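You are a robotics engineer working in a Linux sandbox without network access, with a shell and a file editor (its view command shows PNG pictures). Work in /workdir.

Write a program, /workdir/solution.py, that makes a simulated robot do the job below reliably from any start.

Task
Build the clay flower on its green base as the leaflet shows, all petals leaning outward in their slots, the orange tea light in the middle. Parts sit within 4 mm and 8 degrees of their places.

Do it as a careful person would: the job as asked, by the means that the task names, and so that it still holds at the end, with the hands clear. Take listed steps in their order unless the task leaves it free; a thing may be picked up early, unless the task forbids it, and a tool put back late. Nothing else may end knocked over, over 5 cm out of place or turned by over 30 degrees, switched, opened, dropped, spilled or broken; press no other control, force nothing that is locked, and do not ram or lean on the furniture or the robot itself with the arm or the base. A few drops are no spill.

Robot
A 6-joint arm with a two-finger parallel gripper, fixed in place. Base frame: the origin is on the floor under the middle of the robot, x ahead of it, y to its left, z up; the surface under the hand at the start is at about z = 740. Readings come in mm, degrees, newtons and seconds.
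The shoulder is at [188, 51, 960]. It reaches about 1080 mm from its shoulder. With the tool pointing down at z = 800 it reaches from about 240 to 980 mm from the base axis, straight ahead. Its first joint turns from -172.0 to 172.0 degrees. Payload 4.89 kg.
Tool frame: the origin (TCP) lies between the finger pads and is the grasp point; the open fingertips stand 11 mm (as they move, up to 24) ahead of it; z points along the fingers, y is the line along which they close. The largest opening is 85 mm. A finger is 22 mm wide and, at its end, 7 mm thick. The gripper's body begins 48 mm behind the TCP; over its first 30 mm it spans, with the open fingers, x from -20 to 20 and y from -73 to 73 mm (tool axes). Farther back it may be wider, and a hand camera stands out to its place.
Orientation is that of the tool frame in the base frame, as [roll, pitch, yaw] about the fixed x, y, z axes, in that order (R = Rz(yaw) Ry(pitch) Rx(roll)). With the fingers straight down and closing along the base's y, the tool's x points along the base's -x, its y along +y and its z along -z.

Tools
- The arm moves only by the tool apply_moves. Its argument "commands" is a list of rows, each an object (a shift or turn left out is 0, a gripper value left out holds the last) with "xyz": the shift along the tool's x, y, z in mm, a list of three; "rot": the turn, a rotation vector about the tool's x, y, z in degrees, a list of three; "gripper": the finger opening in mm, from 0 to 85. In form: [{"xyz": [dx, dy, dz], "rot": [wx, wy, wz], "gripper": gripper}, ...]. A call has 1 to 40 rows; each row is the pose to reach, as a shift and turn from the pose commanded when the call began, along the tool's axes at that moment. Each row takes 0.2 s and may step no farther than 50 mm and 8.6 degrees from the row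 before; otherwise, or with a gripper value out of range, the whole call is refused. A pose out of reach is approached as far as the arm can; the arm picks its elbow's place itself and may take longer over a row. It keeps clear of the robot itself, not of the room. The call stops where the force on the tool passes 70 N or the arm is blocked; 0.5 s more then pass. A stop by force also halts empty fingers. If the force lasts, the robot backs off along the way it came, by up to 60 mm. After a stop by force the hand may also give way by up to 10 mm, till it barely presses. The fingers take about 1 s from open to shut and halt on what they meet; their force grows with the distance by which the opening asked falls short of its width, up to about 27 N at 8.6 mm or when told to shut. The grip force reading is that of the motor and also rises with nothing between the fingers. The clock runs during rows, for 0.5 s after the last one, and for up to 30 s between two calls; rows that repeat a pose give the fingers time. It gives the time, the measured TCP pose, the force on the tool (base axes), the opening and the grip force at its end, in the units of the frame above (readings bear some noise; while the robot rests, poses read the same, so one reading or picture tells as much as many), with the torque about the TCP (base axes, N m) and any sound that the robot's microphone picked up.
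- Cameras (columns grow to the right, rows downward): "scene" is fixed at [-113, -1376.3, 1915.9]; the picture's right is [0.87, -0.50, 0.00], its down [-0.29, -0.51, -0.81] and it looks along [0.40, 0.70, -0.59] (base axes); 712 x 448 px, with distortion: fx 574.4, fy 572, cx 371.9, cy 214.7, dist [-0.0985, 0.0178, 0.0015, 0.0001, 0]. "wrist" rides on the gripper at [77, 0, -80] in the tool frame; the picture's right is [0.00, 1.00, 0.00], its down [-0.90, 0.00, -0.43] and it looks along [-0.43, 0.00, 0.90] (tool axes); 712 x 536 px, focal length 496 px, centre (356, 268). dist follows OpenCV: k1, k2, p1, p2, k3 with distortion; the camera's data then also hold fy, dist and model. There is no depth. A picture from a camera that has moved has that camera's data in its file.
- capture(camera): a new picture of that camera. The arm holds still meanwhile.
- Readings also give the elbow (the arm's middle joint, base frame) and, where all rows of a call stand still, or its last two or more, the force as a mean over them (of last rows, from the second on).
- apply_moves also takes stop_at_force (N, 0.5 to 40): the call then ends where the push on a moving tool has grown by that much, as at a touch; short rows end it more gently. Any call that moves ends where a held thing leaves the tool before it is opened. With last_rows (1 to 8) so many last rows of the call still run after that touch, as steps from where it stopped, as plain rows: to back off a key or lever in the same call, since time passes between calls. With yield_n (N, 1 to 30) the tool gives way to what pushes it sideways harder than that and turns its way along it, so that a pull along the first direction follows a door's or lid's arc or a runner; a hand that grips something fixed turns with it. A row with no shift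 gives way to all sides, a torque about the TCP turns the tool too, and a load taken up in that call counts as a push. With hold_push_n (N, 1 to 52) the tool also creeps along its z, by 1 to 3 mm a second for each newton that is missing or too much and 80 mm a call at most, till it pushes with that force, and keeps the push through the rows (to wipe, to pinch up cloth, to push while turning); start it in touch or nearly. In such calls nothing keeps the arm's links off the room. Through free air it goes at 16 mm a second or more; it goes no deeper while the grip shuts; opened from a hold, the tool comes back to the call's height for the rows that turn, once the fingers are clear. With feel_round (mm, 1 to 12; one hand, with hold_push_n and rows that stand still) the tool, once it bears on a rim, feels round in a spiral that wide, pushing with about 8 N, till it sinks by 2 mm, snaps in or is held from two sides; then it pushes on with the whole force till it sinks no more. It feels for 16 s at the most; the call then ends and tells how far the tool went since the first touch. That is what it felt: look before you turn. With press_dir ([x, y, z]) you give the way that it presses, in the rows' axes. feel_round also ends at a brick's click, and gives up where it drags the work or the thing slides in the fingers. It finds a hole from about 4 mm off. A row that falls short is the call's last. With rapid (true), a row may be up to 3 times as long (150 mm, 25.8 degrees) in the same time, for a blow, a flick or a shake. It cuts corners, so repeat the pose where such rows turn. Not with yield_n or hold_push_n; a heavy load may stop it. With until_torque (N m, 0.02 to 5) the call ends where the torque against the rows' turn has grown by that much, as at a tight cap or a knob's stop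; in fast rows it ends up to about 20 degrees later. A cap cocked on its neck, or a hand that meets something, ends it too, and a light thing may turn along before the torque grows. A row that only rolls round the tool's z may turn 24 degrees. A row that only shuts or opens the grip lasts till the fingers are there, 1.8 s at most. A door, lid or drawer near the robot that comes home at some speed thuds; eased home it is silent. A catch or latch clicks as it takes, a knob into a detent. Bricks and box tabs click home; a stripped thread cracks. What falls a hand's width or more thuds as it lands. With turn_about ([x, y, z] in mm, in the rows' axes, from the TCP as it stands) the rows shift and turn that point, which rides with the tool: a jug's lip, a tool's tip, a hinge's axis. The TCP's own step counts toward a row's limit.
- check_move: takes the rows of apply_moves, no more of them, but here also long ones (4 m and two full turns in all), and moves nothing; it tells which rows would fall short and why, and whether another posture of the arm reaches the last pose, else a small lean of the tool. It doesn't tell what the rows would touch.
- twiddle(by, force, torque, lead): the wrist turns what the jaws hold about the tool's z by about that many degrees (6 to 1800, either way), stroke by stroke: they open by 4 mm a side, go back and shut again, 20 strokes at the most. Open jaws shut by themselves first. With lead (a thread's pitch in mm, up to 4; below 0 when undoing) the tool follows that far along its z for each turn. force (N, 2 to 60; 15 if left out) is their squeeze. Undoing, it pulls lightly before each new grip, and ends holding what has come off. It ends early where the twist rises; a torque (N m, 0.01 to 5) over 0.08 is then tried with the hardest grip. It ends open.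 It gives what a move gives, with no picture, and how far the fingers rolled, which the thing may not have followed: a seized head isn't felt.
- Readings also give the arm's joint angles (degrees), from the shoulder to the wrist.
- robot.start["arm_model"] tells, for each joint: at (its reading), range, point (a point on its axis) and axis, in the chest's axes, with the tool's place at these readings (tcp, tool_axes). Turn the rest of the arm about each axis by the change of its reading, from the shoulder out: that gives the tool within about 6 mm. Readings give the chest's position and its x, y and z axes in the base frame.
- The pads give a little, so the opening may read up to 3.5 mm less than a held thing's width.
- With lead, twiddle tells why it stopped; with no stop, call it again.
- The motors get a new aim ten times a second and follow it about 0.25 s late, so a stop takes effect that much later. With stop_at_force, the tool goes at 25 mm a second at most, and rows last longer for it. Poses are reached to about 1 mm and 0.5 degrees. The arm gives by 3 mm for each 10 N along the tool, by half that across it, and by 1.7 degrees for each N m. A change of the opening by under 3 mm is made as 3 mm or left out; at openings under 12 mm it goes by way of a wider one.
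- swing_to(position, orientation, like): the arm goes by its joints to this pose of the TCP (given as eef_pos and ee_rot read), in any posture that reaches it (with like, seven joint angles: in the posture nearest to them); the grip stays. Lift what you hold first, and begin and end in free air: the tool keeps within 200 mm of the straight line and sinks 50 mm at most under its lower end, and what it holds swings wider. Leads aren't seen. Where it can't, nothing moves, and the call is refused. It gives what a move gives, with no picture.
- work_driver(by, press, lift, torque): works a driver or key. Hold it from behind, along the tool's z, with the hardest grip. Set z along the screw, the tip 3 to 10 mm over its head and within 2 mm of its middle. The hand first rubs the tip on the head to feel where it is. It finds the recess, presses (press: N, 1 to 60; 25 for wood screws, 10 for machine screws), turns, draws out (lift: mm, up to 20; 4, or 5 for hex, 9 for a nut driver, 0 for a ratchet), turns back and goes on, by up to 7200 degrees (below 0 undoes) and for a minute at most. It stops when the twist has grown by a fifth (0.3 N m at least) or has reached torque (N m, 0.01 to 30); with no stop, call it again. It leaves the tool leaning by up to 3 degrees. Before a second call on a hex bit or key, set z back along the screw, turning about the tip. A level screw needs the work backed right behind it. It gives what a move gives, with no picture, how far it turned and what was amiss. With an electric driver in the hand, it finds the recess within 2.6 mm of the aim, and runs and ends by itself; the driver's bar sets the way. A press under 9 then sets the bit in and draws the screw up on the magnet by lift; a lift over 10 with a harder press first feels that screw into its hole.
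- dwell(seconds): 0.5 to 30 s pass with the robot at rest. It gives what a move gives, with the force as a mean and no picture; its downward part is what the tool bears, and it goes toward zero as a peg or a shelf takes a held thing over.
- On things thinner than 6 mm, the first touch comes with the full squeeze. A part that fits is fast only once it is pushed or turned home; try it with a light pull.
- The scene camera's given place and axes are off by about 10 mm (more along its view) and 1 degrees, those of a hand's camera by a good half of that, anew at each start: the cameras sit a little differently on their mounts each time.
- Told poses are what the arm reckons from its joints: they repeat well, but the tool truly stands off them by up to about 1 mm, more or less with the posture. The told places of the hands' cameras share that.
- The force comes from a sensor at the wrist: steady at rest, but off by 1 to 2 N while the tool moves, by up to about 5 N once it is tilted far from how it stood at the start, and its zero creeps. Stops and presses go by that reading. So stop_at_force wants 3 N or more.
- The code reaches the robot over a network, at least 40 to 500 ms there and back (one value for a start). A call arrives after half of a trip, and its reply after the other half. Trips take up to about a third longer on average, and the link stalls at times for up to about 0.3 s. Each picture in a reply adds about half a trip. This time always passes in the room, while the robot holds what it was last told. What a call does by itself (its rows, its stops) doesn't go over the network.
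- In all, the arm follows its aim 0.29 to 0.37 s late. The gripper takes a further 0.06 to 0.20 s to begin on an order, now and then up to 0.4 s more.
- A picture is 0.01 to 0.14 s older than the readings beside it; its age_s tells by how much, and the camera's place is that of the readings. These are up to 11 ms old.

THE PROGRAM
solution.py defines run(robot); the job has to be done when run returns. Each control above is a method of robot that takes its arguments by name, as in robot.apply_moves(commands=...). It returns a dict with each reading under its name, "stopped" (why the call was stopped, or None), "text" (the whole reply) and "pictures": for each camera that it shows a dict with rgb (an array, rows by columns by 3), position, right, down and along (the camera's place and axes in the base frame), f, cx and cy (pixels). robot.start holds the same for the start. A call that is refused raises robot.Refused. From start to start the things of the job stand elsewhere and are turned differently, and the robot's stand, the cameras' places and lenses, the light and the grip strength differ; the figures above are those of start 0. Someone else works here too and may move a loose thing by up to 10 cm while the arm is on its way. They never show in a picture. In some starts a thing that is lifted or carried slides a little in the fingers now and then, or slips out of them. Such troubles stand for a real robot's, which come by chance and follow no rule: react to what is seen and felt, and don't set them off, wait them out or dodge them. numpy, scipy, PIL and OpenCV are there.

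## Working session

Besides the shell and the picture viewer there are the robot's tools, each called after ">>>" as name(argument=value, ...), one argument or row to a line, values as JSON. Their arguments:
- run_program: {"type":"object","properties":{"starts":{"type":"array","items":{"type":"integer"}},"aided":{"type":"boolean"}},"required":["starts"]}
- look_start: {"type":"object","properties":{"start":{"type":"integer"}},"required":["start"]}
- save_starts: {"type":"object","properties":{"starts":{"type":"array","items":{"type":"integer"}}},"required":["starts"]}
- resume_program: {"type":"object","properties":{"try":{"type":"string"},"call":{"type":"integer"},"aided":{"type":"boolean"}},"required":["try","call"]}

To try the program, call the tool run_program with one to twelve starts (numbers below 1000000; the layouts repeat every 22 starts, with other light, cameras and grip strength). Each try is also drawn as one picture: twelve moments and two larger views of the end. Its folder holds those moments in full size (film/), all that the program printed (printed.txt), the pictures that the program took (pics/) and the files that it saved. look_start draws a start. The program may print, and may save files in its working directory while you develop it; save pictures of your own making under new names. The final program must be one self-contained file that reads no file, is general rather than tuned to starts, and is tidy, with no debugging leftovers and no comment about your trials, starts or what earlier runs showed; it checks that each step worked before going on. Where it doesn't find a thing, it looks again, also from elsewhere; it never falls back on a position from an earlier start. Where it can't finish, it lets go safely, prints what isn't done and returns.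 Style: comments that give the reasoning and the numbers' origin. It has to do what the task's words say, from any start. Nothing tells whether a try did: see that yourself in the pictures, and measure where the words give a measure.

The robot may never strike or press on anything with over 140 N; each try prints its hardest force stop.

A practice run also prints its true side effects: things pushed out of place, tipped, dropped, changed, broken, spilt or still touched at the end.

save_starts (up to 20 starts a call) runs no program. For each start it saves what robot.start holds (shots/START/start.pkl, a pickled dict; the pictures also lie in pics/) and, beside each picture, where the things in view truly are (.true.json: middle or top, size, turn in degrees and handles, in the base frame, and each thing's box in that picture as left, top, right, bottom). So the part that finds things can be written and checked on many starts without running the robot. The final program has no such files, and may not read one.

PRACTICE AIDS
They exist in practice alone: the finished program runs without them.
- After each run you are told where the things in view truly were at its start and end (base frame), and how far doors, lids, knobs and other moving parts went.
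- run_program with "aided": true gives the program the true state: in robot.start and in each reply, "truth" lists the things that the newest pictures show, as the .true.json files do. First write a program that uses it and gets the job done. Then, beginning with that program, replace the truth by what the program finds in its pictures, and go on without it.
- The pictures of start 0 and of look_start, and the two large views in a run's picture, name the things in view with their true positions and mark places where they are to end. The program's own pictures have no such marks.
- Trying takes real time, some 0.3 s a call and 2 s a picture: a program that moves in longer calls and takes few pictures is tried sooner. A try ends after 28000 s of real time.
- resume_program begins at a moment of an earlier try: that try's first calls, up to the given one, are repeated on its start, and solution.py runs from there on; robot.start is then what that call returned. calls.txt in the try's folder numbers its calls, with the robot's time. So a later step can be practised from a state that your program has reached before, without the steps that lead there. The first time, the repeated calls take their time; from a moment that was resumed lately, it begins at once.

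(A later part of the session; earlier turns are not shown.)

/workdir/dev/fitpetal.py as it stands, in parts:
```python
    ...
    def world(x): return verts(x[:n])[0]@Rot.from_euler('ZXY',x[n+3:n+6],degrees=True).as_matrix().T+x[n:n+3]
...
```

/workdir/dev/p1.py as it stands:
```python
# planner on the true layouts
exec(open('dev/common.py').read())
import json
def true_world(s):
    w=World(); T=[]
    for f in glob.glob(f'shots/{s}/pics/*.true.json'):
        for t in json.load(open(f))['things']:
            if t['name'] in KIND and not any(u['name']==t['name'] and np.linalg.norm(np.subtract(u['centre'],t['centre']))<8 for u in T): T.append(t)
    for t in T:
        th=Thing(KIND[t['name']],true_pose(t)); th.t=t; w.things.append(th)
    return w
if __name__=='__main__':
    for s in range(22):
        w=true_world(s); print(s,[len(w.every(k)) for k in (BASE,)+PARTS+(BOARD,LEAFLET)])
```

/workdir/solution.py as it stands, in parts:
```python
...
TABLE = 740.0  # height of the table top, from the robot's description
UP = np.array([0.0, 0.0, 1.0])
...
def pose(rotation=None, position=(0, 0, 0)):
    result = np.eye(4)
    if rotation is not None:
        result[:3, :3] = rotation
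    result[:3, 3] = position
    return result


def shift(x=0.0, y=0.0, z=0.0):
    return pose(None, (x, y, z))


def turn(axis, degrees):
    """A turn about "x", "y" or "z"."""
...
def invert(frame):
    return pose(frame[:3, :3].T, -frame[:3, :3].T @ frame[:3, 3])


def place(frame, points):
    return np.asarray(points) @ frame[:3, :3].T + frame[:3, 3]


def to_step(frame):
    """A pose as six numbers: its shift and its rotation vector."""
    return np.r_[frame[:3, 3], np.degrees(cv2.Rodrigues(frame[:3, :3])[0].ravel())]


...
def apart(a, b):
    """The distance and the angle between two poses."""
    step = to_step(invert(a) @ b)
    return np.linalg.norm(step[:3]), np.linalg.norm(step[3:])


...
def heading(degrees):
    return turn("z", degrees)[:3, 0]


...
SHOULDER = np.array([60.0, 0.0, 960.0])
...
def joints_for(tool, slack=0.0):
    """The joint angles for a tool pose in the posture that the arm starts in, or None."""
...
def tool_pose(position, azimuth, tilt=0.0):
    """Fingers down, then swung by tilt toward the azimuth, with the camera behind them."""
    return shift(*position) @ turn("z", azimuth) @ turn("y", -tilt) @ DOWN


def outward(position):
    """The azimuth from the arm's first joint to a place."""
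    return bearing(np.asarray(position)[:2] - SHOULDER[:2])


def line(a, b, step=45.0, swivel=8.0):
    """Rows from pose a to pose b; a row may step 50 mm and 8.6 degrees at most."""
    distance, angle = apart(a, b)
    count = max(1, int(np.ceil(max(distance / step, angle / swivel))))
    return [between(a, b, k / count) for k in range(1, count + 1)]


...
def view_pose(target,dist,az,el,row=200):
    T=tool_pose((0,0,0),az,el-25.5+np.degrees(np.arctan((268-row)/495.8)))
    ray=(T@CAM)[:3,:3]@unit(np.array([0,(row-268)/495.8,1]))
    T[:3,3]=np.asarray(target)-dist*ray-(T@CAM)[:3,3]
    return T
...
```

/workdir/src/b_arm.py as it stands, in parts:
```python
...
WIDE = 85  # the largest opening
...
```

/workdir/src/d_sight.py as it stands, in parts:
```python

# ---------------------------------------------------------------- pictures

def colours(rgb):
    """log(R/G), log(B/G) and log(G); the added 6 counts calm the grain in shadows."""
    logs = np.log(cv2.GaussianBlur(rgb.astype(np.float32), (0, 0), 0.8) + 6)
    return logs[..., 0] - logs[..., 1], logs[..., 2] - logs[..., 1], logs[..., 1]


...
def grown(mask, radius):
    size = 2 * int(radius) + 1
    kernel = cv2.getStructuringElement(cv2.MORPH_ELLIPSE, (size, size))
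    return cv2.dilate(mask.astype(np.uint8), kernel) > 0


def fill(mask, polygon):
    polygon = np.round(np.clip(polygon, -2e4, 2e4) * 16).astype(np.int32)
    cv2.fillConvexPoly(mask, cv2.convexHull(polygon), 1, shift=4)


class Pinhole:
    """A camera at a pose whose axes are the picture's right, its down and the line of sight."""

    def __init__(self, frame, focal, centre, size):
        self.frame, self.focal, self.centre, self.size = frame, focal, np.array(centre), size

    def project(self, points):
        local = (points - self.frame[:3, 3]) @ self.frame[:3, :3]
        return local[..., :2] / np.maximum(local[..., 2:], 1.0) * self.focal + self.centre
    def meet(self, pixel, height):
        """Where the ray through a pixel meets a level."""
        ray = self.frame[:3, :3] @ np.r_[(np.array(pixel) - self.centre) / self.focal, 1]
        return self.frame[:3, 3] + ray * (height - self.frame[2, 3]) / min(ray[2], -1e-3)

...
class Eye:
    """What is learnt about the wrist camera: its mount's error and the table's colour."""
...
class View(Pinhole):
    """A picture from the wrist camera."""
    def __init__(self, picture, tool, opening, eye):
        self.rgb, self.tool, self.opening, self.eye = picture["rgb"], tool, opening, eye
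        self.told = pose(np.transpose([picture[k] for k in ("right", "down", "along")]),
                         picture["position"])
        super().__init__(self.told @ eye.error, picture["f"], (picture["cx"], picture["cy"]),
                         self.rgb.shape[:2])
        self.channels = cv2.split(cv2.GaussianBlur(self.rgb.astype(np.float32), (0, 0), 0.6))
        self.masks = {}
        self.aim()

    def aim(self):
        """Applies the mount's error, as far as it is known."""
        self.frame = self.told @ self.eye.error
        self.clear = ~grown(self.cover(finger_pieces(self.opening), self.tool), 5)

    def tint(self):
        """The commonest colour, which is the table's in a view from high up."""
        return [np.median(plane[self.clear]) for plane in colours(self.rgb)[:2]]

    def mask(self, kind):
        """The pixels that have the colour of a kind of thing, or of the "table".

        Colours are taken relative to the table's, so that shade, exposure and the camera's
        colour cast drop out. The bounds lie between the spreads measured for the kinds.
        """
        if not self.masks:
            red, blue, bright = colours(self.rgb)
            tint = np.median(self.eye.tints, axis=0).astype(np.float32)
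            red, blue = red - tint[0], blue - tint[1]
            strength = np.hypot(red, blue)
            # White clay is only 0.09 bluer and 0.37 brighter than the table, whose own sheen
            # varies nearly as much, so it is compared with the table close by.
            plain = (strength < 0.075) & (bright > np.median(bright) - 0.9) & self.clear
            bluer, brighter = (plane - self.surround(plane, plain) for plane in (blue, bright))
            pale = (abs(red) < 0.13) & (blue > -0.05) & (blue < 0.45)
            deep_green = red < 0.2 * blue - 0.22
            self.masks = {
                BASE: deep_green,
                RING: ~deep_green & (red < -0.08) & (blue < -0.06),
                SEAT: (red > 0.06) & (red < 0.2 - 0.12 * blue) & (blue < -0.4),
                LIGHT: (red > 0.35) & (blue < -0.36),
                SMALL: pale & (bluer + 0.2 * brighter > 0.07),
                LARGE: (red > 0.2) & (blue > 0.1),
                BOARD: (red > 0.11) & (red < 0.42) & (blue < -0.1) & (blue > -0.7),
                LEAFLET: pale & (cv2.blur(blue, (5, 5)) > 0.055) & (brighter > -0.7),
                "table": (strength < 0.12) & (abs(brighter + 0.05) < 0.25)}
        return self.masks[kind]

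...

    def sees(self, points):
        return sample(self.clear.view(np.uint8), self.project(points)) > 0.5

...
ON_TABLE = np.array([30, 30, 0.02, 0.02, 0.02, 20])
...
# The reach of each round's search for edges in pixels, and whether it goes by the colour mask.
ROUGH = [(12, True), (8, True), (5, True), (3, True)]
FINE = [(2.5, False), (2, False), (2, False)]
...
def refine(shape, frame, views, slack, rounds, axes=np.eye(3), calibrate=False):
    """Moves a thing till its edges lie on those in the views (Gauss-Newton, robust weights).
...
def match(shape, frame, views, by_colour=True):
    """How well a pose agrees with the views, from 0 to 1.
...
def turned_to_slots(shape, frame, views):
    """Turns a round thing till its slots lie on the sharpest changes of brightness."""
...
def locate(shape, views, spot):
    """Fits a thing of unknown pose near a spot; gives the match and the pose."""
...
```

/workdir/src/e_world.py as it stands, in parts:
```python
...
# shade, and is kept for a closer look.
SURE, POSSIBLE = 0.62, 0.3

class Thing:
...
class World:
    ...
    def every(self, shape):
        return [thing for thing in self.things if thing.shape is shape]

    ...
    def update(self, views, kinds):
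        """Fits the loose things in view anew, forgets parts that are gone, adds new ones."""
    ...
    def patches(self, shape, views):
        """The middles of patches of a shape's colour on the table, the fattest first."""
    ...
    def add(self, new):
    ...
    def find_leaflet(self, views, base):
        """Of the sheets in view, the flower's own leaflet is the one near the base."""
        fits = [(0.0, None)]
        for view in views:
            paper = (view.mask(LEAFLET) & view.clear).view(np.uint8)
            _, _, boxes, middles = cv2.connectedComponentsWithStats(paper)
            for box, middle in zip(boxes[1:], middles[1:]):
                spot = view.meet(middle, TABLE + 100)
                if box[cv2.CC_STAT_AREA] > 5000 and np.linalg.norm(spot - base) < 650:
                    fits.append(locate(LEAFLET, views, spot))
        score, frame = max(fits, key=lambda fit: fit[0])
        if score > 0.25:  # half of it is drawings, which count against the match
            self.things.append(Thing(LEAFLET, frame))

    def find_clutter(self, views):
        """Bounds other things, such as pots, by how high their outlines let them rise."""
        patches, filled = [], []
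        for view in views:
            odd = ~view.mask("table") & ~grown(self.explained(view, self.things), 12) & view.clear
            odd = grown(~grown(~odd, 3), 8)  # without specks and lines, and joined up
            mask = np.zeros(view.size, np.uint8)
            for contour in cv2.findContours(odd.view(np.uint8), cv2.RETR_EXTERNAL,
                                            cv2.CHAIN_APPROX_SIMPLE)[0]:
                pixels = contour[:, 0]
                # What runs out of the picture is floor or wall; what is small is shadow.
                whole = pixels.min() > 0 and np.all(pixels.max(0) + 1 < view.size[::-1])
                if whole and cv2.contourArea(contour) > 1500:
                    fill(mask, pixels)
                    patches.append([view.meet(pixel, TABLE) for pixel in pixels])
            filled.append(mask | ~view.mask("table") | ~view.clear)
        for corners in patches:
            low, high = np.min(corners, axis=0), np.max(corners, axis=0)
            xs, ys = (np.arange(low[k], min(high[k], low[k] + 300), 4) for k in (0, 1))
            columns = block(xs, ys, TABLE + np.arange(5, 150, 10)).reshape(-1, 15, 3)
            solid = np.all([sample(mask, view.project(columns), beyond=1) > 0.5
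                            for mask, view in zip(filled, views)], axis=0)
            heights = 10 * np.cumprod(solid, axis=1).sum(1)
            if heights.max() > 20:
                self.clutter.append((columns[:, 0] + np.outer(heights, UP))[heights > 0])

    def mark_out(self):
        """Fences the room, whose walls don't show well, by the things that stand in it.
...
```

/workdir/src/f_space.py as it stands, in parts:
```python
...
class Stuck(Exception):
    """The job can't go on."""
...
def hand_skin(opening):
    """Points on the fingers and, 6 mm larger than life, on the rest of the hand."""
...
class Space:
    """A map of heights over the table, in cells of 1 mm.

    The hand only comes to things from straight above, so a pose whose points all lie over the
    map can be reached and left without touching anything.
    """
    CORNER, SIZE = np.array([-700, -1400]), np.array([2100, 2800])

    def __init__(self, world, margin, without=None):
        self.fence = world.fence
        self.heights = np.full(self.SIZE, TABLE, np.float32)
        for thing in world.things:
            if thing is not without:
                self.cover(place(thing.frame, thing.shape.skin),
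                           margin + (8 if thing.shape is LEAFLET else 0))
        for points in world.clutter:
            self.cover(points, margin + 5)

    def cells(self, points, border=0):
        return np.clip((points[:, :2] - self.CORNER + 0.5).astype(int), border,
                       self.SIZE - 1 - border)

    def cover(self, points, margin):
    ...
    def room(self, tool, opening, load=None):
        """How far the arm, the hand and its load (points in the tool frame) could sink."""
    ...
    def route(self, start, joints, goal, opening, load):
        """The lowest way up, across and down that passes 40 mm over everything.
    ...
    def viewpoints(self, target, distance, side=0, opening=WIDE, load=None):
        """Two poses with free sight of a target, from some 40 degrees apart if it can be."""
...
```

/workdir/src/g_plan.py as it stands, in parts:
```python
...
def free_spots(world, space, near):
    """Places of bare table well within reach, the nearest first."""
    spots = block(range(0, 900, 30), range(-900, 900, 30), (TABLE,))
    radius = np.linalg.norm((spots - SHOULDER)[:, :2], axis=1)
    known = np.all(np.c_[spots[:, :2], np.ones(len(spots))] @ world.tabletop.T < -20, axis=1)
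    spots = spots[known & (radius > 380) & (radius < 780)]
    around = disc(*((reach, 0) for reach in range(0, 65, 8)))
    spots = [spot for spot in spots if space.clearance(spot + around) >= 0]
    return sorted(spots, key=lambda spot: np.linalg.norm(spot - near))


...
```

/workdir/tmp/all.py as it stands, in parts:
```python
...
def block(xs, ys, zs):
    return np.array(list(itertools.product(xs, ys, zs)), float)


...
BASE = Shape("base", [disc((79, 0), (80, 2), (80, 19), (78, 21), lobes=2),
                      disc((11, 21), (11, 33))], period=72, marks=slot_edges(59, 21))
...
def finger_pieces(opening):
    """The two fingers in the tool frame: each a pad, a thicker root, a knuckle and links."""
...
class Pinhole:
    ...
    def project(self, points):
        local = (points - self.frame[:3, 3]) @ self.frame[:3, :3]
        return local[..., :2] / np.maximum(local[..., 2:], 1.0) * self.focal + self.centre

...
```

View /workdir/tmp/a.png

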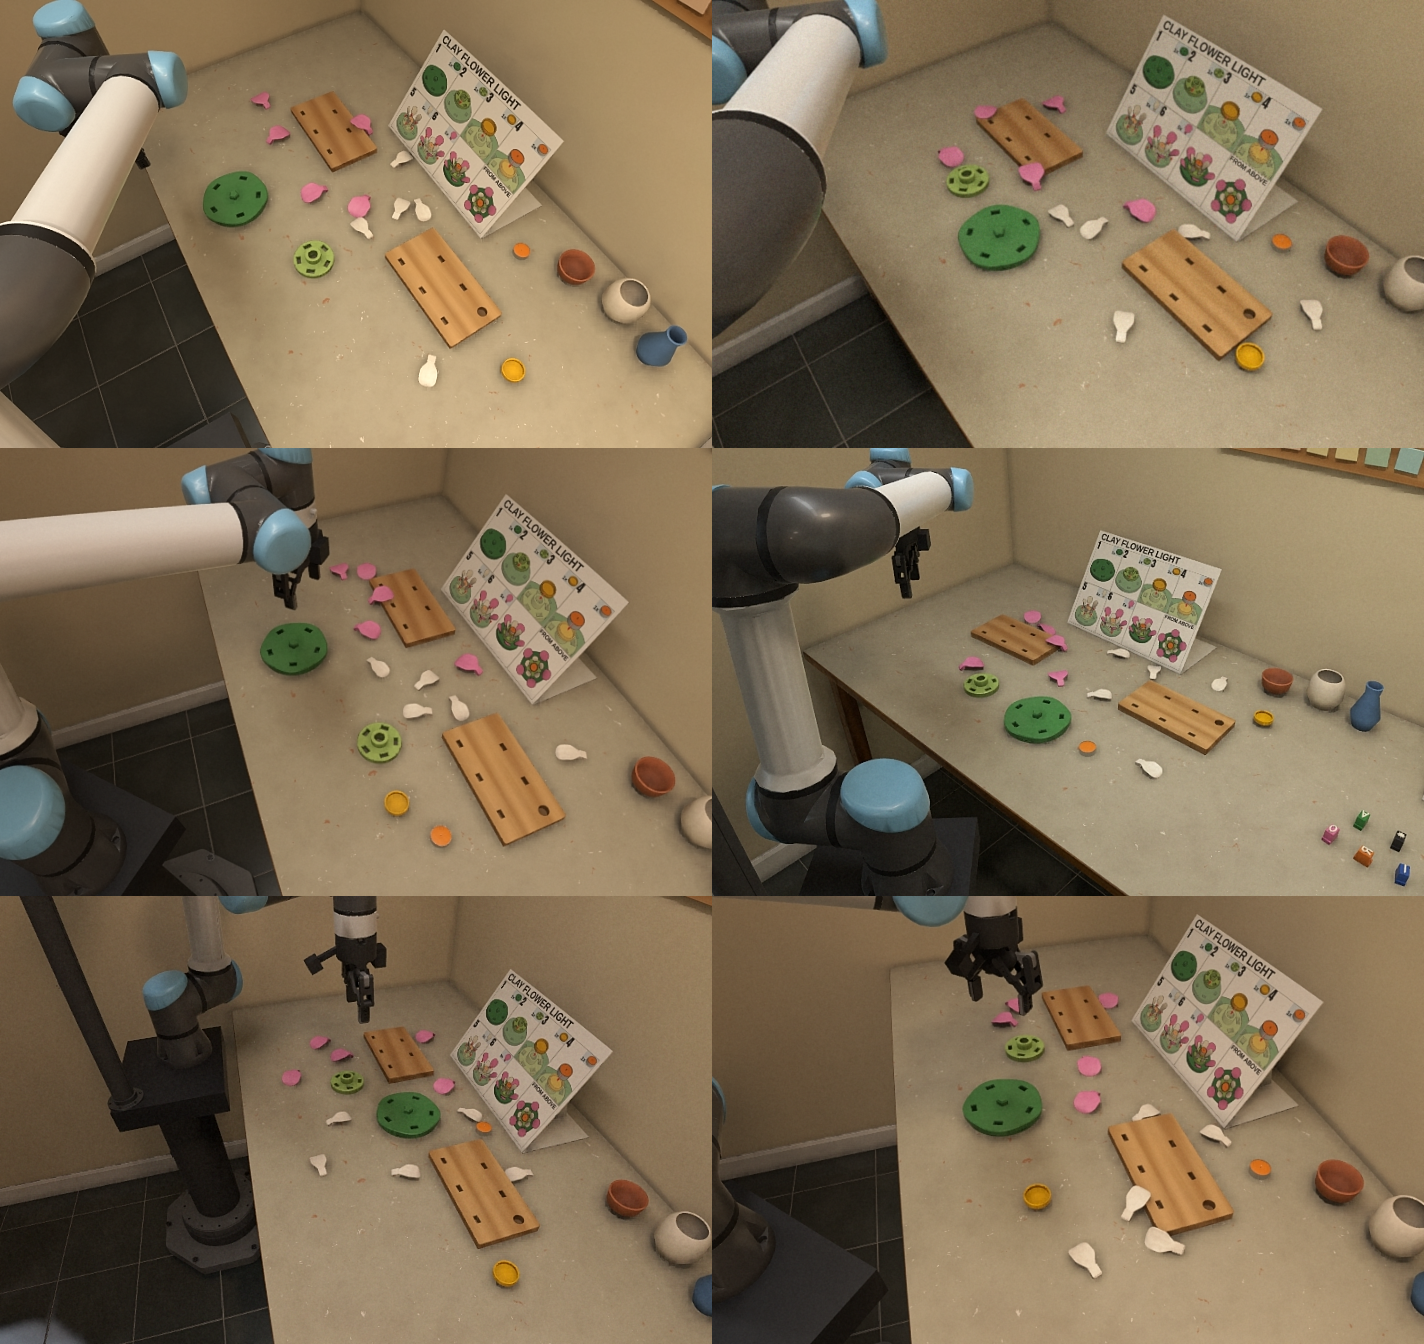

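```bash
cd /workdir; python3 - <<'E'
p='src/f_space.py'; s=open(p).read()
s=s.replace("CORNER, SIZE = np.array([-700, -1400]), np.array([2100, 2800])","REACH = 1400  # the map runs this far each way from the robot")
s=s.replace("np.full(self.SIZE, TABLE, np.float32)","np.full((2 * self.REACH, 2 * self.REACH), TABLE, np.float32)")
s=s.replace('''        return np.clip((points[:, :2] - self.CORNER + 0.5).astype(int), border,
                       self.SIZE - 1 - border)''','''        return np.clip((points[:, :2] + self.REACH + 0.5).astype(int), border,
                       2 * self.REACH - 1 - border)''')
open(p,'w').write(s)
p='src/g_plan.py'; s=open(p).read()
s=s.replace("block(range(0, 900, 30), range(-900, 900, 30), (TABLE,))","block(range(-900, 900, 30), range(-900, 900, 30), (TABLE,))")
open(p,'w').write(s)
p='src/d_sight.py'; s=open(p).read()
s=s.replace('''    def sees(self, points):''','''    def without(self, things):
        """The same view, blind to what these things cover."""
        view = copy.copy(self)
        view.masks, view.clear = self.masks, self.clear.copy()
        for thing in things:
            view.clear &= ~grown(self.cover(thing.shape.pieces, thing.frame), 5)
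        return view

    def sees(self, points):''')
s=s.replace('''            self.masks = {
                BASE: deep_green,''','''            self.masks.update({
                BASE: deep_green,''')
s=s.replace('''                LEAFLET: pale & (cv2.blur(blue, (5, 5)) > 0.055) & (brighter > -0.7),
                "table": (strength < 0.12) & (abs(brighter + 0.05) < 0.25)}''','''                LEAFLET: solid(pale & (cv2.blur(blue, (5, 5)) > 0.055) & (brighter > -0.7)),
                "table": (strength < 0.12) & (abs(brighter + 0.05) < 0.25)})''')
s=s.replace('''def fill(mask, polygon):''','''def solid(mask):
    """A mask without its holes, such as the drawings on a sheet of paper."""
    mask = cv2.morphologyEx(mask.view(np.uint8), cv2.MORPH_CLOSE, np.ones((5, 5)))
    contours, _ = cv2.findContours(mask, cv2.RETR_EXTERNAL, cv2.CHAIN_APPROX_SIMPLE)
    return cv2.drawContours(mask, contours, -1, 1, cv2.FILLED) > 0


def fill(mask, polygon):''')
open(p,'w').write(s)
E
cat > src/h_hand.py <<'E'


# ---------------------------------------------------------------- moving the hand

def rows_along(start, path):
    """Rows that follow a finely drawn path, each as long as a row may be."""
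    rows = [start]
    for here, ahead in zip(path, path[1:] + [None]):
        if ahead is None or len(line(rows[-1], ahead)) > 1:
            rows += line(rows[-1], here)
    return rows[1:]


class Hand:
    """The robot's controls in terms of poses."""

    def __init__(self, robot):
        self.robot, self.reply, self.eye = robot, robot.start, Eye()

    @property
    def tool(self):
        rotation = Rotation.from_euler("xyz", self.reply["ee_rot"], degrees=True)
        return pose(rotation.as_matrix(), self.reply["eef_pos"])

    @property
    def opening(self):
        return self.reply["gripper_width"]

    @property
    def joints(self):
        return np.delete(self.reply["joint angles"], 2)

    def follow(self, poses, opening=None, **options):
        """Runs through poses and rests; tells whether nothing stopped the hand.

        The arm settles up to 2 mm off its aim. Rows are reckoned from where it has settled, so
        each call makes good what the last one missed.
        """
        poses = [self.tool] + poses + poses[-1:]
        grip = {} if opening is None else {"gripper": float(np.clip(opening, 0, WIDE))}
        for first in range(0, len(poses) - 1, 40):
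            steps = [to_step(invert(poses[first]) @ row) for row in poses[first + 1:first + 41]]
            rows = [{"xyz": step[:3].tolist(), "rot": step[3:].tolist(), **grip} for step in steps]
            self.reply = self.robot.apply_moves(commands=rows, **options)
            if self.reply["stopped"]:
                return False
        return True

    def move(self, goal, step=30.0):
        return self.follow(line(self.tool, goal, step))

    def feel(self, goal, force, step=4.0):
        """Goes slowly toward a pose; tells whether it touched something on the way."""
        return not self.follow(line(self.tool, goal, step), stop_at_force=force)

    def grip(self, opening):
        """Sets the fingers; the added rows cover the time that they take to begin."""
        self.follow([self.tool] * 3, opening)

    def travel(self, space, goal, opening=None, load=None):
        """Goes to a pose over all that is in the way; an empty hand takes an opening meanwhile."""
        for _ in range(3):
            up, across, down = space.route(self.tool, self.joints, goal,
                                           opening or self.opening, load)
            # The rest at each corner keeps the arm from cutting it.
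            if (self.follow(rows_along(self.tool, up))
                    and self.follow(rows_along(self.tool, across), opening)
                    and apart(self.tool, across[-1])[0] < 20
                    and self.follow(rows_along(self.tool, down))):
                return
            space.cover(place(self.tool, hand_skin(WIDE)) - 20 * UP, 5)  # something is there
        raise Stuck("the hand's way is blocked")

    def look(self):
        picture = self.robot.capture(camera="wrist")["pictures"]["wrist"]
        return View(picture, self.tool, self.opening, self.eye)
E
cat > src/i_scout.py <<'E'


# ---------------------------------------------------------------- looking round

def base_in_scene(picture):
    """A rough place of the base: the fattest deep green patch that the scene camera shows."""
    red, blue, _ = colours(picture["rgb"])
    green = red - np.median(red) < 0.2 * (blue - np.median(blue)) - 0.22
    depth = cv2.distanceTransform(solid(green).view(np.uint8), cv2.DIST_L2, 5)
    camera = Pinhole(camera_pose(picture), picture["f"], (picture["cx"], picture["cy"]), green.shape)
    return camera.meet(cv2.minMaxLoc(depth)[3], TABLE + 20)


def polar(azimuth, radius, height=0.0):
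    """A place over the table, seen from the arm's first joint."""
    return SHOULDER * (1, 1, 0) + radius * heading(azimuth) + (TABLE + height) * UP


class Scout:
    """Keeps the world up to date by looking."""

    def __init__(self, hand, world):
        self.hand, self.world = hand, world
        self.cells = []  # the middles of the patches of table that one picture covers

    @property
    def base(self):
        return self.world.every(BASE)[0]

    def look_from(self, tools):
        space, views = Space(self.world, 10), []
        tools = [tool for tool in tools if space.room(tool, WIDE) > 20]
        while tools:  # the nearest first
            tools.sort(key=lambda tool: -abs(joints_for(tool) - self.hand.joints).max())
            self.hand.travel(space, tools.pop(), WIDE)
            views.append(self.hand.look())
        return views

    def look_at(self, target, distance, side=0):
        """Takes two pictures of a place, and enters what they show."""
        views = self.look_from(Space(self.world, 10).viewpoints(target, distance, side))
        self.world.update(views, (BOARD,) + PARTS)
        return views

    def find_base(self):
        """Looks where the scene camera shows the base, and else to both sides of the hand."""
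        seen = base_in_scene(self.hand.robot.start["pictures"]["scene"])
        spots = [seen] * (350 < np.linalg.norm((seen - SHOULDER)[:2]) < 900)
        spots += [polar(outward(self.hand.tool[:3, 3]) + swing, 620) for swing in (0, -40, 40)]
        for spot in spots:
            for view in self.look_from([view_pose(spot, 480, outward(spot), 15)]):
                self.hand.eye.tints = [view.tint()]
                for patch in self.world.patches(BASE, [view]):
                    score, frame = locate(BASE, [view], patch)
                    if score > POSSIBLE:
                        self.world.things.append(Thing(BASE, frame))
                        return
        raise Stuck("the green base can't be found")

    def calibrate(self):
        """Fits the error of the camera's mount to views of the base from far, near and askew."""
        for _ in range(3):
            middle, azimuth = self.base.middle, outward(self.base.middle)
            aside = 110 * heading(azimuth + 90)
            views = self.look_from([
                view_pose(middle + offset, distance, azimuth + swing, slant)
                for offset, distance, swing, slant in [
                    (0, 450, 0, 10), (aside, 330, 0, 10), (-aside, 330, 0, 10),
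                    (0, 220, 90, 15), (0, 220, -90, 15), (0, 240, 0, 45)]])
            frame = refine(BASE, self.base.frame, views, ON_TABLE, WIDELY, calibrate=True)
            frame = max((frame @ turn("z", angle) for angle in range(0, 72, 6)),
                        key=lambda turned: match(BASE, turned, views))
            frame = refine(BASE, frame, views, ON_TABLE, ROUGH, calibrate=True)
            frame = turned_to_slots(BASE, frame, views)
            self.base.frame = refine(BASE, frame, views, ON_TABLE, FINE * 2, calibrate=True)
            if min(match(BASE, self.base.frame, [view]) for view in views) > 0.55:
                return
            self.hand.eye.error = np.eye(4)  # the base was moved between the pictures
            self.world.things.remove(self.base)
            self.find_base()
        raise Stuck("the pictures of the base don't agree")

    def survey(self):
        """Finds the base, the leaflet, the parts and whatever else stands among them."""
        self.find_base()
        azimuth, swings = outward(self.base.middle), (-32, 0, 32)
        # All these poses are over the height of the leaflet, the tallest thing.
        above = self.look_from([view_pose(polar(azimuth + swing, radius), 520, azimuth + swing, slant)
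                                for swing in swings for radius, slant in ((460, 8), (820, 25))])
        ahead = self.look_from([view_pose(polar(azimuth + swing, 880, 120), 620, azimuth + swing, 52)
                                for swing in swings])
        self.hand.eye.tints = [view.tint() for view in above]
        self.world.find_leaflet(ahead + above, self.base.middle)
        self.calibrate()
        for view in above + ahead:
            view.aim()
        self.world.find_leaflet(ahead + above, self.base.middle)
        self.world.update(above, (BOARD,) + PARTS)
        self.world.find_clutter(above, ahead)
        self.world.mark_out()
        self.cells = [polar(azimuth + swing, radius) for swing in swings for radius in (460, 820)]
        # The work may reach farther to one side of the base than those pictures do.
        for swing, radius in itertools.product((-64, 64, -96, 96), (460, 820)):
            cell = polar(azimuth + swing, radius)
            if any(np.linalg.norm(thing.middle - cell) < 330 for thing in self.world.things
                   if thing.score > SURE and thing.shape is not LEAFLET):
                self.cells.append(cell)
                self.world.find_clutter(self.look_at(cell, 500), above + ahead)
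                self.world.mark_out()
E
python3 - <<'E'
p='/workdir/src/d_sight.py'; s=open(p).read()
s=s.replace('''        self.told = pose(np.transpose([picture[k] for k in ("right", "down", "along")]),
                         picture["position"])
''','''        self.told = camera_pose(picture)
''')
s=s.replace('''class Pinhole:''','''def camera_pose(picture):
    return pose(np.transpose([picture[k] for k in ("right", "down", "along")]), picture["position"])


class Pinhole:''')
s=s.replace('''ROUGH = [''','''WIDELY = [(45, True), (25, True), (12, True)]
ROUGH = [''')
open(p,'w').write(s)
p='/workdir/src/e_world.py'; s=open(p).read()
s=s.replace('''        if score > 0.25:  # half of it is drawings, which count against the match
            self.things.append(Thing(LEAFLET, frame))
''','''        if score > POSSIBLE:
            self.add(Thing(LEAFLET, frame))
''')
s=s.replace('''    def find_clutter(self, views):''','''    def find_clutter(self, views, others):''')
s=s.replace('''        patches, filled = [], []
        for view in views:
''','''        patches, filled = [], []
        for view in views + others:
''')
s=s.replace('''                    patches.append([view.meet(pixel, TABLE) for pixel in pixels])
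''','''                    patches += [[view.meet(pixel, TABLE) for pixel in pixels]] * (view in views)
''')
s=s.replace("for mask, view in zip(filled, views)], axis=0)","for mask, view in zip(filled, views + others)], axis=0)")
s=s.replace("SURE, POSSIBLE = 0.62, 0.3","SURE, POSSIBLE = 0.66, 0.3")
open(p,'w').write(s)
E
cat > dev/trace.py <<'E'


# ======== development only: records every reply, so that a run can be replayed offline
import pickle, time, traceback
np.set_printoptions(suppress=True, linewidth=170, precision=2)
_DBG = open('dbg.txt', 'w')
def dbg(*a): print(*a, file=_DBG, flush=True)
class Recorder:
    def __init__(s, robot):
        s.robot, s.start, s.log, s.Refused = robot, robot.start, [], robot.Refused
        s.truth = robot.start.get('truth') or []
    def _do(s, name, kw):
        r = getattr(s.robot, name)(**kw)
        keep = dict(r); keep['pictures'] = {k: dict(v, rgb=cv2.imencode('.png', v['rgb'])[1]) for k, v in r['pictures'].items()}
        s.log.append((name, kw, keep))
        if r.get('truth'): s.truth = r['truth']
        t = r['text']
        if r.get('stopped') or 'sound' in t or 'out of reach' in t:
            dbg('   #%d' % len(s.log), 'F', r.get('force'), r.get('stopped'), '|', ' '.join(l for l in t.split('\n') if 'sound' in l or 'out of reach' in l)[:200])
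        return r
    def apply_moves(s, **kw): return s._do('apply_moves', kw)
    def capture(s, **kw): return s._do('capture', kw)
    def dwell(s, **kw): return s._do('dwell', kw)
    def save(s): pickle.dump((s.start, s.log), open('log.pkl', 'wb'))
E
cat > dev/e6.py <<'E'
def run(robot):
    rec=Recorder(robot); hand=Hand(rec); world=World(); scout=Scout(hand,world)
    try:
        scout.survey()
        dbg('calib',to_step(hand.eye.error),'t',hand.reply['t'])
        # touch the table upright and leaning
        space=Space(world,5); spots=free_spots(world,space,scout.base.middle)
        for spot,tilt in ((spots[0],0),(spots[0],-50),(spots[-1],0)):
            T=tool_pose(spot+60*UP,outward(spot),tilt)
            if space.room(T,56)<20: continue
            hand.travel(space,T,56); low=lambda: place(hand.tool,np.vstack(finger_pieces(hand.opening)))[:,2].min()
            hand.move(shift(z=746-low())@T); hand.feel(shift(z=-12)@hand.tool,4,1.5); f=hand.reply['force']; z=low(); hand.grip(56)
            print('touch',spot[:2],tilt,'%.1f %.1f'%(z,low()),f,hand.reply['force']); hand.move(T)
    except Exception: traceback.print_exc(); dbg(traceback.format_exc())
    print([len([t for t in world.every(k) if t.score>SURE]) for k in (BASE,)+PARTS+(BOARD,LEAFLET)])
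    rec.save()
E
cat src/*.py dev/trace.py dev/e6.py > solution.py; python3 -c "import solution"; rm -f dbg.txt
```

```text
(no output)
```

>>> run_program(
  starts=[8],
  aided=true,
)

```text
start 8: the program ran to its end; ended at 0 s after 0 calls; force stops 0; side effects: none; picture: runs/010_start8/film.png
truly, at the start (base frame, mm): clay flower base middle [364.0, 607.0, 756.0], turned 99.0 degrees; clay petal ring middle [454.0, 357.0, 755.0], turned 177.0 degrees; clay candle seat middle [673.0, -80.0, 751.0], turned 121.0 degrees; orange tea light middle [872.0, 123.0, 747.0], turned 86.0 degrees; large clay petal middle [544.0, 522.0, 743.0], turned 84.0 degrees; large clay petal middle [623.0, 429.0, 743.0], turned 118.0 degrees; large clay petal middle [546.0, 747.0, 743.0], turned -76.0 degrees; large clay petal middle [566.0, 895.0, 743.0], turned 8.0 degrees; large clay petal middle [758.0, 651.0, 753.0], turned 18.0 degrees; small clay petal middle [533.0, 12.0, 744.0], turned 133.0 degrees; small clay petal middle [592.0, 371.0, 744.0], turned 7.0 degrees; small clay petal middle [787.0, 498.0, 744.0], turned -82.0 degrees; small clay petal middle [741.0, 343.0, 744.0], turned 167.0 degrees; small clay petal middle [699.0, 371.0, 744.0], turned -56.0 degrees
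truly, at the end (base frame, mm): clay flower base middle [364.0, 607.0, 756.0], turned 99.0 degrees; clay petal ring middle [454.0, 357.0, 755.0], turned 177.0 degrees; clay candle seat middle [673.0, -80.0, 751.0], turned 121.0 degrees; orange tea light middle [872.0, 123.0, 747.0], turned 86.0 degrees; large clay petal middle [544.0, 522.0, 743.0], turned 84.0 degrees; large clay petal middle [623.0, 429.0, 743.0], turned 118.0 degrees; large clay petal middle [546.0, 747.0, 743.0], turned -76.0 degrees; large clay petal middle [566.0, 895.0, 743.0], turned 8.0 degrees; large clay petal middle [758.0, 651.0, 753.0], turned 18.0 degrees; small clay petal middle [533.0, 12.0, 744.0], turned 133.0 degrees; small clay petal middle [592.0, 371.0, 744.0], turned 7.0 degrees; small clay petal middle [787.0, 498.0, 744.0], turned -82.0 degrees; small clay petal middle [741.0, 343.0, 744.0], turned 167.0 degrees; small clay petal middle [699.0, 371.0, 744.0], turned -56.0 degrees
Traceback (most recent call last):
  File "solution.py", line 1354, in run
    scout.survey()
    ~~~~~~~~~~~~^^
  File "solution.py", line 1302, in survey
    self.find_base()
    ~~~~~~~~~~~~~~^^
  File "solution.py", line 1265, in find_base
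    spots = [seen] * (350 < np.linalg.norm((seen - SHOULDER)[:2]) < 900)
            ~~~~~~~^~~~~~~~~~~~~~~~~~~~~~~~~~~~~~~~~~~~~~~~~~~~~~~~~~~~~
TypeError: can't multiply sequence by non-int of type 'numpy.bool'
[0, 0, 0, 0, 0, 0, 0, 0]
```

```bash
cd /workdir; python3 - <<'E'
p='src/i_scout.py'; s=open(p).read()
s=s.replace('''        spots = [seen] * (350 < np.linalg.norm((seen - SHOULDER)[:2]) < 900)
''','''        spots = [seen] if 350 < np.linalg.norm((seen - SHOULDER)[:2]) < 900 else []
''')
open(p,'w').write(s)
E
cat > dev/t9.py <<'E'
__name__='x'
exec(open('dev/p1.py').read())
for s in range(24):
    w=true_world(s); st=pickle.load(open(f'shots/{s}/start.pkl','rb'))
    print(s,base_in_scene(st['pictures']['scene'])-w.every(BASE)[0].middle,end='; ')
E
python3 dev/t9.py; cat src/*.py dev/trace.py dev/e6.py > solution.py
```

```text
0 [-596.2   445.11    4.  ]; 1 [-519.21 -311.27    4.  ]; 2 [-21.77   4.55   4.  ]; 3 [9.18 5.84 4.  ]; 4 [ -8.25 -13.25   4.  ]; 5 [-11.45  10.1    4.  ]; 6 [-229.  -818.7    4. ]; 7 [-292.   -506.19    4.  ]; 8 [ 5.89 -3.97  4.  ]; 9 [ 1.37 13.97  4.  ]; 10 [  7.91 -10.23   4.  ]; 11 [ -1.09 -43.71   4.  ]; 12 [ -5.48 -16.44   4.  ]; 13 [-506.43 -500.61    4.  ]; 14 [-530.08 -322.8     4.  ]; 15 [27.26 23.23  4.  ]; 16 [-530.04 -415.65    4.  ]; 17 [-275.37 -581.98    4.  ]; 18 [-533.01 -330.86    4.  ]; 19 [875.01 981.62   4.  ]; 20 [-688.73   24.79    4.  ]; 21 [-273.49 -233.21    4.  ]; 22 [-672.33  486.74    4.  ]; 23 [-419.58 -718.01    4.  ]; 
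```

>>> run_program(
  starts=[8],
  aided=true,
)

```text
start 8: the program ran to its end; ended at 41 s after 30 calls; force stops 0; side effects: none; picture: runs/011_start8/film.png
truly, at the start (base frame, mm): clay flower base middle [364.0, 607.0, 756.0], turned 99.0 degrees; clay petal ring middle [454.0, 357.0, 755.0], turned 177.0 degrees; clay candle seat middle [673.0, -80.0, 751.0], turned 121.0 degrees; orange tea light middle [872.0, 123.0, 747.0], turned 86.0 degrees; large clay petal middle [544.0, 522.0, 743.0], turned 84.0 degrees; large clay petal middle [623.0, 429.0, 743.0], turned 118.0 degrees; large clay petal middle [546.0, 747.0, 743.0], turned -76.0 degrees; large clay petal middle [566.0, 895.0, 743.0], turned 8.0 degrees; large clay petal middle [758.0, 651.0, 753.0], turned 18.0 degrees; small clay petal middle [533.0, 12.0, 744.0], turned 133.0 degrees; small clay petal middle [592.0, 371.0, 744.0], turned 7.0 degrees; small clay petal middle [787.0, 498.0, 744.0], turned -82.0 degrees; small clay petal middle [741.0, 343.0, 744.0], turned 167.0 degrees; small clay petal middle [699.0, 371.0, 744.0], turned -56.0 degrees
truly, at the end (base frame, mm): clay flower base middle [364.0, 607.0, 756.0], turned 99.0 degrees; clay petal ring middle [454.0, 357.0, 755.0], turned 177.0 degrees; clay candle seat middle [673.0, -80.0, 751.0], turned 121.0 degrees; orange tea light middle [872.0, 123.0, 747.0], turned 86.0 degrees; large clay petal middle [544.0, 522.0, 743.0], turned 84.0 degrees; large clay petal middle [623.0, 429.0, 743.0], turned 118.0 degrees; large clay petal middle [546.0, 747.0, 743.0], turned -76.0 degrees; large clay petal middle [566.0, 895.0, 743.0], turned 8.0 degrees; large clay petal middle [758.0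, 651.0, 753.0], turned 18.0 degrees; small clay petal middle [533.0, 12.0, 744.0], turned 133.0 degrees; small clay petal middle [592.0, 371.0, 744.0], turned 7.0 degrees; small clay petal middle [787.0, 498.0, 744.0], turned -82.0 degrees; small clay petal middle [741.0, 343.0, 744.0], turned 167.0 degrees; small clay petal middle [699.0, 371.0, 744.0], turned -56.0 degrees
Traceback (most recent call last):
  File "solution.py", line 1354, in run
    scout.survey()
    ~~~~~~~~~~~~^^
  File "solution.py", line 1307, in survey
    ahead = self.look_from([view_pose(polar(azimuth + swing, 880, 120), 620, azimuth + swing, 52)
  File "solution.py", line 1252, in look_from
    self.hand.travel(space, tools.pop(), WIDE)
    ~~~~~~~~~~~~~~~~^^^^^^^^^^^^^^^^^^^^^^^^^^
  File "solution.py", line 1204, in travel
    up, across, down = space.route(self.tool, self.joints, goal,
                       ~~~~~~~~~~~^^^^^^^^^^^^^^^^^^^^^^^^^^^^^^
  File "solution.py", line 991, in route
    raise Stuck("there is no free way for the hand")
<run_path>.Stuck: there is no free way for the hand
[1, 0, 0, 0, 0, 0, 0, 0]
```

```bash
cd /workdir; cat >> dev/common.py <<'E'

def dbg(*a): print(*a)
class Diverged(Exception): pass
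class Replay:
    """Feeds a recorded run back; stops where the program asks for something else."""
    Refused=ValueError
    def __init__(s,run,strict=True,until=10**9):
        s.start,s.log=pickle.load(open(f'/workdir/runs/{run}/log.pkl','rb')); s.n=0; s.truth=s.start.get('truth') or []; s.strict=strict; s.until=until
    def _do(s,name,kw):
        if s.n>=min(len(s.log),s.until) or s.log[s.n][0]!=name: raise Diverged(s.n)
        _,k,r=s.log[s.n]
        if s.strict and name=='apply_moves' and np.abs(np.subtract(k['commands'][-1]['xyz'],kw['commands'][-1]['xyz'])).max()>8: raise Diverged(s.n)
        s.n+=1
        r=dict(r); r['pictures']={c:dict(v,rgb=cv2.imdecode(v['rgb'],1)) for c,v in r['pictures'].items()}
        if r.get('truth'): s.truth=r['truth']
        return r
    def apply_moves(s,**kw): return s._do('apply_moves',kw)
    def capture(s,**kw): return s._do('capture',kw)
def run_views(run,eye=None):
    """All the pictures of a run as views, with call number and truth."""
    start,log=pickle.load(open(f'/workdir/runs/{run}/log.pkl','rb')); eye=eye or Eye(); V=[]; last=start
    for n,(name,kw,r) in enumerate(log,1):
        if name=='capture':
            p=dict(r['pictures']['wrist']); p['rgb']=cv2.imdecode(p['rgb'],1)
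            v=View(p,pose(Rotation.from_euler('xyz',last['ee_rot'],degrees=True).as_matrix(),last['eef_pos']),last['gripper_width'],eye); v.n=n; v.truth=r.get('truth'); V.append(v)
        else: last=r
    return start,log,V
E
cat > dev/t9.py <<'E'
__name__='x'
exec(open('dev/p1.py').read())
for s in range(0,24,2):
    w=true_world(s); p=pickle.load(open(f'shots/{s}/start.pkl','rb'))['pictures']['scene']
    red,blue,br=colours(p['rgb']); red-=np.median(red); blue-=np.median(blue); br-=np.median(br)
    c=Pinhole(camera_pose(p),p['f'],(p['cx'],p['cy']),red.shape); u=c.project(w.every(BASE)[0].middle).astype(int); v=c.project(base_in_scene(p)).astype(int)
    f=lambda u:[round(float(np.median(x[u[1]-8:u[1]+8,u[0]-8:u[0]+8])),2) for x in (red,blue,br)]
    print(s,f(u),f(v))
start,log,V=run_views('011_start8')
for n,k,r in log[-8:]: print(n,r['eef_pos'],r['joint angles'],r['stopped'])
az=63
for sw in (-32,0,32): T=view_pose(polar(az + sw, 880, 120), 620, az + sw, 52); print(T[:3,3],joints_for(T))
E
python3 dev/t9.py
```

```text
0 [-0.59, -0.35, 0.09] [-0.36, 0.31, -0.14]
2 [-0.55, -0.36, 0.04] [-0.54, -0.36, 0.01]
4 [-0.6, -0.38, -0.11] [-0.6, -0.39, -0.07]
6 [-0.57, -0.36, 0.03] [-0.2, 0.24, 0.27]
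8 [-0.55, -0.36, -0.23] [-0.55, -0.37, -0.24]
10 [-0.57, -0.37, -0.05] [-0.57, -0.37, -0.09]
12 [-0.57, -0.39, -0.11] [-0.58, -0.39, -0.09]
14 [-0.57, -0.38, -0.06] [-0.36, 0.29, -0.0]
16 [-0.6, -0.37, 0.04] [nan, nan, nan]
18 [-0.56, -0.36, -0.19] [-0.38, 0.31, 0.0]
20 [-0.55, -0.37, -0.13] [-0.36, 0.29, 0.08]
22 [-0.54, -0.39, -0.18] [nan, nan, nan]
apply_moves [21.6, 447.2, 1162.8] [79.0, -1.9, 0.0, 87.0, 74.9, 92.7, -15.8] None
numpy/_core/fromnumeric.py:3860: RuntimeWarning: Mean of empty slice.
  return _methods._mean(a, axis=axis, dtype=dtype,
numpy/_core/_methods.py:144: RuntimeWarning: invalid value encountered in divide
  ret = ret.dtype.type(ret / rcount)
Traceback (most recent call last):
  File "/workdir/dev/t9.py", line 10, in <module>
    for n,k,r in log[-8:]: print(n,r['eef_pos'],r['joint angles'],r['stopped'])
                                   ~^^^^^^^^^^^
KeyError: 'eef_pos'
```

```bash
cd /workdir; python3 - <<'E'
p='src/i_scout.py'; s=open(p).read()
s=s.replace("    green = red - np.median(red) < 0.2 * (blue - np.median(blue)) - 0.22\n","    green = (red < np.median(red) - 0.42) & (blue < np.median(blue) - 0.15)  # it has 0.57, 0.37\n")
open(p,'w').write(s)
E
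cat > dev/t9.py <<'E'
__name__='x'
exec(open('dev/p1.py').read())
for s in range(24):
    w=true_world(s); st=pickle.load(open(f'shots/{s}/start.pkl','rb'))
    print(s,(base_in_scene(st['pictures']['scene'])-w.every(BASE)[0].middle)[:2].round(),end='; ')
start,log,V=run_views('011_start8')
for n,k,r in log[-14:]: print(n,r.get('eef_pos'),r.get('joint angles'),r['stopped'],len(k.get('commands',[])))
print(log[-1][2].keys())
az=63
for sw in (-32,0,32): T=view_pose(polar(az + sw, 880, 120), 620, az + sw, 52); print(T[:3,3],joints_for(T))
E
python3 dev/t9.py
```

```text
0 [-38. -20.]; 1 [-15.   5.]; 2 [-22.   5.]; 3 [11.  7.]; 4 [ -8. -13.]; 5 [-13.   9.]; 6 [ 4. -5.]; 7 [-26.   6.]; 8 [ 6. -4.]; 9 [ 1. 14.]; 10 [  8. -10.]; 11 [ -1. -44.]; 12 [ -8. -16.]; 13 [-8. 43.]; 14 [ -1. -64.]; 15 [18. 20.]; 16 [-23.  21.]; 17 [ 11. -21.]; 18 [-13.  18.]; 19 [-1. 39.]; 20 [-27.  -5.]; 21 [ 26. -24.]; 22 [ -8. -33.]; 23 [-3. 10.]; apply_moves [648.3, 352.5, 1140.0] [19.2, 21.3, 0.0, 66.8, 94.2, 88.6, -11.7] None 2
apply_moves [444.7, 231.3, 1162.6] [15.2, -2.1, 0.0, 87.2, 75.2, 92.8, -15.6] None 8
apply_moves [445.3, 229.9, 1162.2] [15.2, -1.9, 0.0, 87.0, 74.8, 93.1, -15.5] None 2
capture None None None 0
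apply_moves [445.2, 229.9, 1162.2] [15.2, -1.9, 0.0, 87.0, 74.8, 93.1, -15.5] None 2
apply_moves [22.1, 448.2, 1162.7] [79.1, -2.1, 0.0, 87.2, 75.4, 92.8, -15.3] None 16
apply_moves [21.6, 447.2, 1162.8] [79.0, -1.9, 0.0, 87.0, 74.9, 92.7, -15.8] None 2
capture None None None 0
apply_moves [21.6, 447.2, 1162.8] [79.0, -1.9, 0.0, 87.0, 74.9, 92.7, -15.8] None 2
apply_moves [1.1, 683.6, 1139.6] [83.3, 21.4, 0.0, 66.6, 94.1, 88.9, -11.4] None 8
apply_moves [1.1, 683.3, 1140.9] [83.1, 21.1, 0.0, 66.9, 94.4, 88.3, -12.0] None 2
capture None None None 0
apply_moves [1.1, 683.3, 1140.8] [83.1, 21.1, 0.0, 66.9, 94.4, 88.3, -12.0] None 2
apply_moves [17.2, 520.2, 1215.0] [75.1, -14.0, 0.0, 103.7, 118.7, 80.1, -17.0] None 6
dict_keys(['stopped', 'text', 't', 'eef_pos', 'ee_rot', 'force', 'ft_torque', 'gripper_width', 'grip_force', 'joint angles', 'elbow', 'out of reach, approached as far as the arm can', "joints allow a turn about the tool's z of", 'chest position', 'chest axes', 'truth', 'pictures'])
[ 488.41  257.41 1217.5 ] [  9.54 -18.73 108.09 121.    78.35 -18.15]
[ 286.9   445.32 1217.5 ] [ 41.54 -18.73 108.09 121.    78.35 -18.15]
[  16.44  497.9  1217.5 ] [ 73.54 -18.73 108.09 121.    78.35 -18.15]
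```

```bash
cd /workdir; cat > dev/t9.py <<'E'
exec(open('dev/common.py').read())
start,log,V=run_views('011_start8')
print(log[-1][2]['text'][:1200]); print(np.array([c['xyz']+c['rot'] for c in log[-1][1]['commands']]))
for n,k,r in log:
    if 'out of reach' in r['text']: print([ (a,b) for a,b in r.items() if 'reach' in a or 'allow' in a], len(k['commands']))
print(start['arm_model'])
E
python3 dev/t9.py
```

```text
t: 41.0
eef_pos: [17.2, 520.2, 1215.0]
ee_rot: [179.9, 30.5, -85.4]
force: [0.5, 0.1, -0.1]
ft_torque: [-0.01, 0.08, 0.01]
gripper_width: 85.2
grip_force: 0.1
joint angles: [75.1, -14.0, 0.0, 103.7, 118.7, 80.1, -17.0]
elbow: [27.0, -97.9, 1372.0]
out of reach, approached as far as the arm can: row 5 (row 5: the arm would meet the robot's body; short by 23.0 mm and 3.0 degrees)
joints allow a turn about the tool's z of: [190.0, -150.0]
chest position: [0.0, -0.1, 959.9]
chest axes: [[1.0, 0.0, 0.0], [0.0, 1.0, 0.0], [0.0, 0.0, 1.0]]
[[ 27.05  -4.76 -28.67  -0.51  -4.81   0.42]
 [ 56.99  -7.66 -52.7   -0.76  -9.63   0.66]
 [ 95.49  -7.89 -75.12  -0.73 -15.41   0.74]
 [135.59  -4.75 -90.15  -0.35 -21.18   0.58]
 [175.99   1.42 -97.57   0.39 -26.9    0.19]
 [175.99   1.42 -97.57   0.39 -26.9    0.19]]
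[('out of reach, approached as far as the arm can', "row 5 (row 5: the arm would meet the robot's body; short by 23.0 mm and 3.0 degrees)"), ("joints allow a turn about the tool's z of", [190.0, -150.0])] 6
{'at': [61.45, 15.74, 0.0, 86.01, 101.72, 90.01, 61.44], 'range': [[-170.0, 170.0], [-95.0, 112.0], [0.0, 0.0], [2.0, 164.0], [-66.0, 273.0], [-170.0, 170.0], [-175.0, 175.0]], 'point': [[60.0, 0.0, 0.0], [-61.2, 66.0, 0.0], [-61.2, 66.0, 0.0], [109.0, 104.6, 409.1], [292.4, 441.7, 329.2], [180.8, 502.4, 329.2], [228.6, 590.2, 229.2]], 'axis': [[0.0, 0.0, 1.0], [-0.8784, 0.4779, 0.0], [0.0, 0.0, 0.0], [-0.8784, 0.4779, 0.0], [0.8784, -0.4779, 0.0], [-0.4779, -0.8784, 0.0006], [-0.0002, -0.0006, -1.0]], 'slides': [False, False, False, False, False, False, False], 'tcp': [228.6, 590.1, 87.1], 'tool_axes': [[-1.0, -0.0001, 0.0002], [-0.0001, 1.0, -0.0006], [-0.0002, -0.0006, -1.0]]}
```

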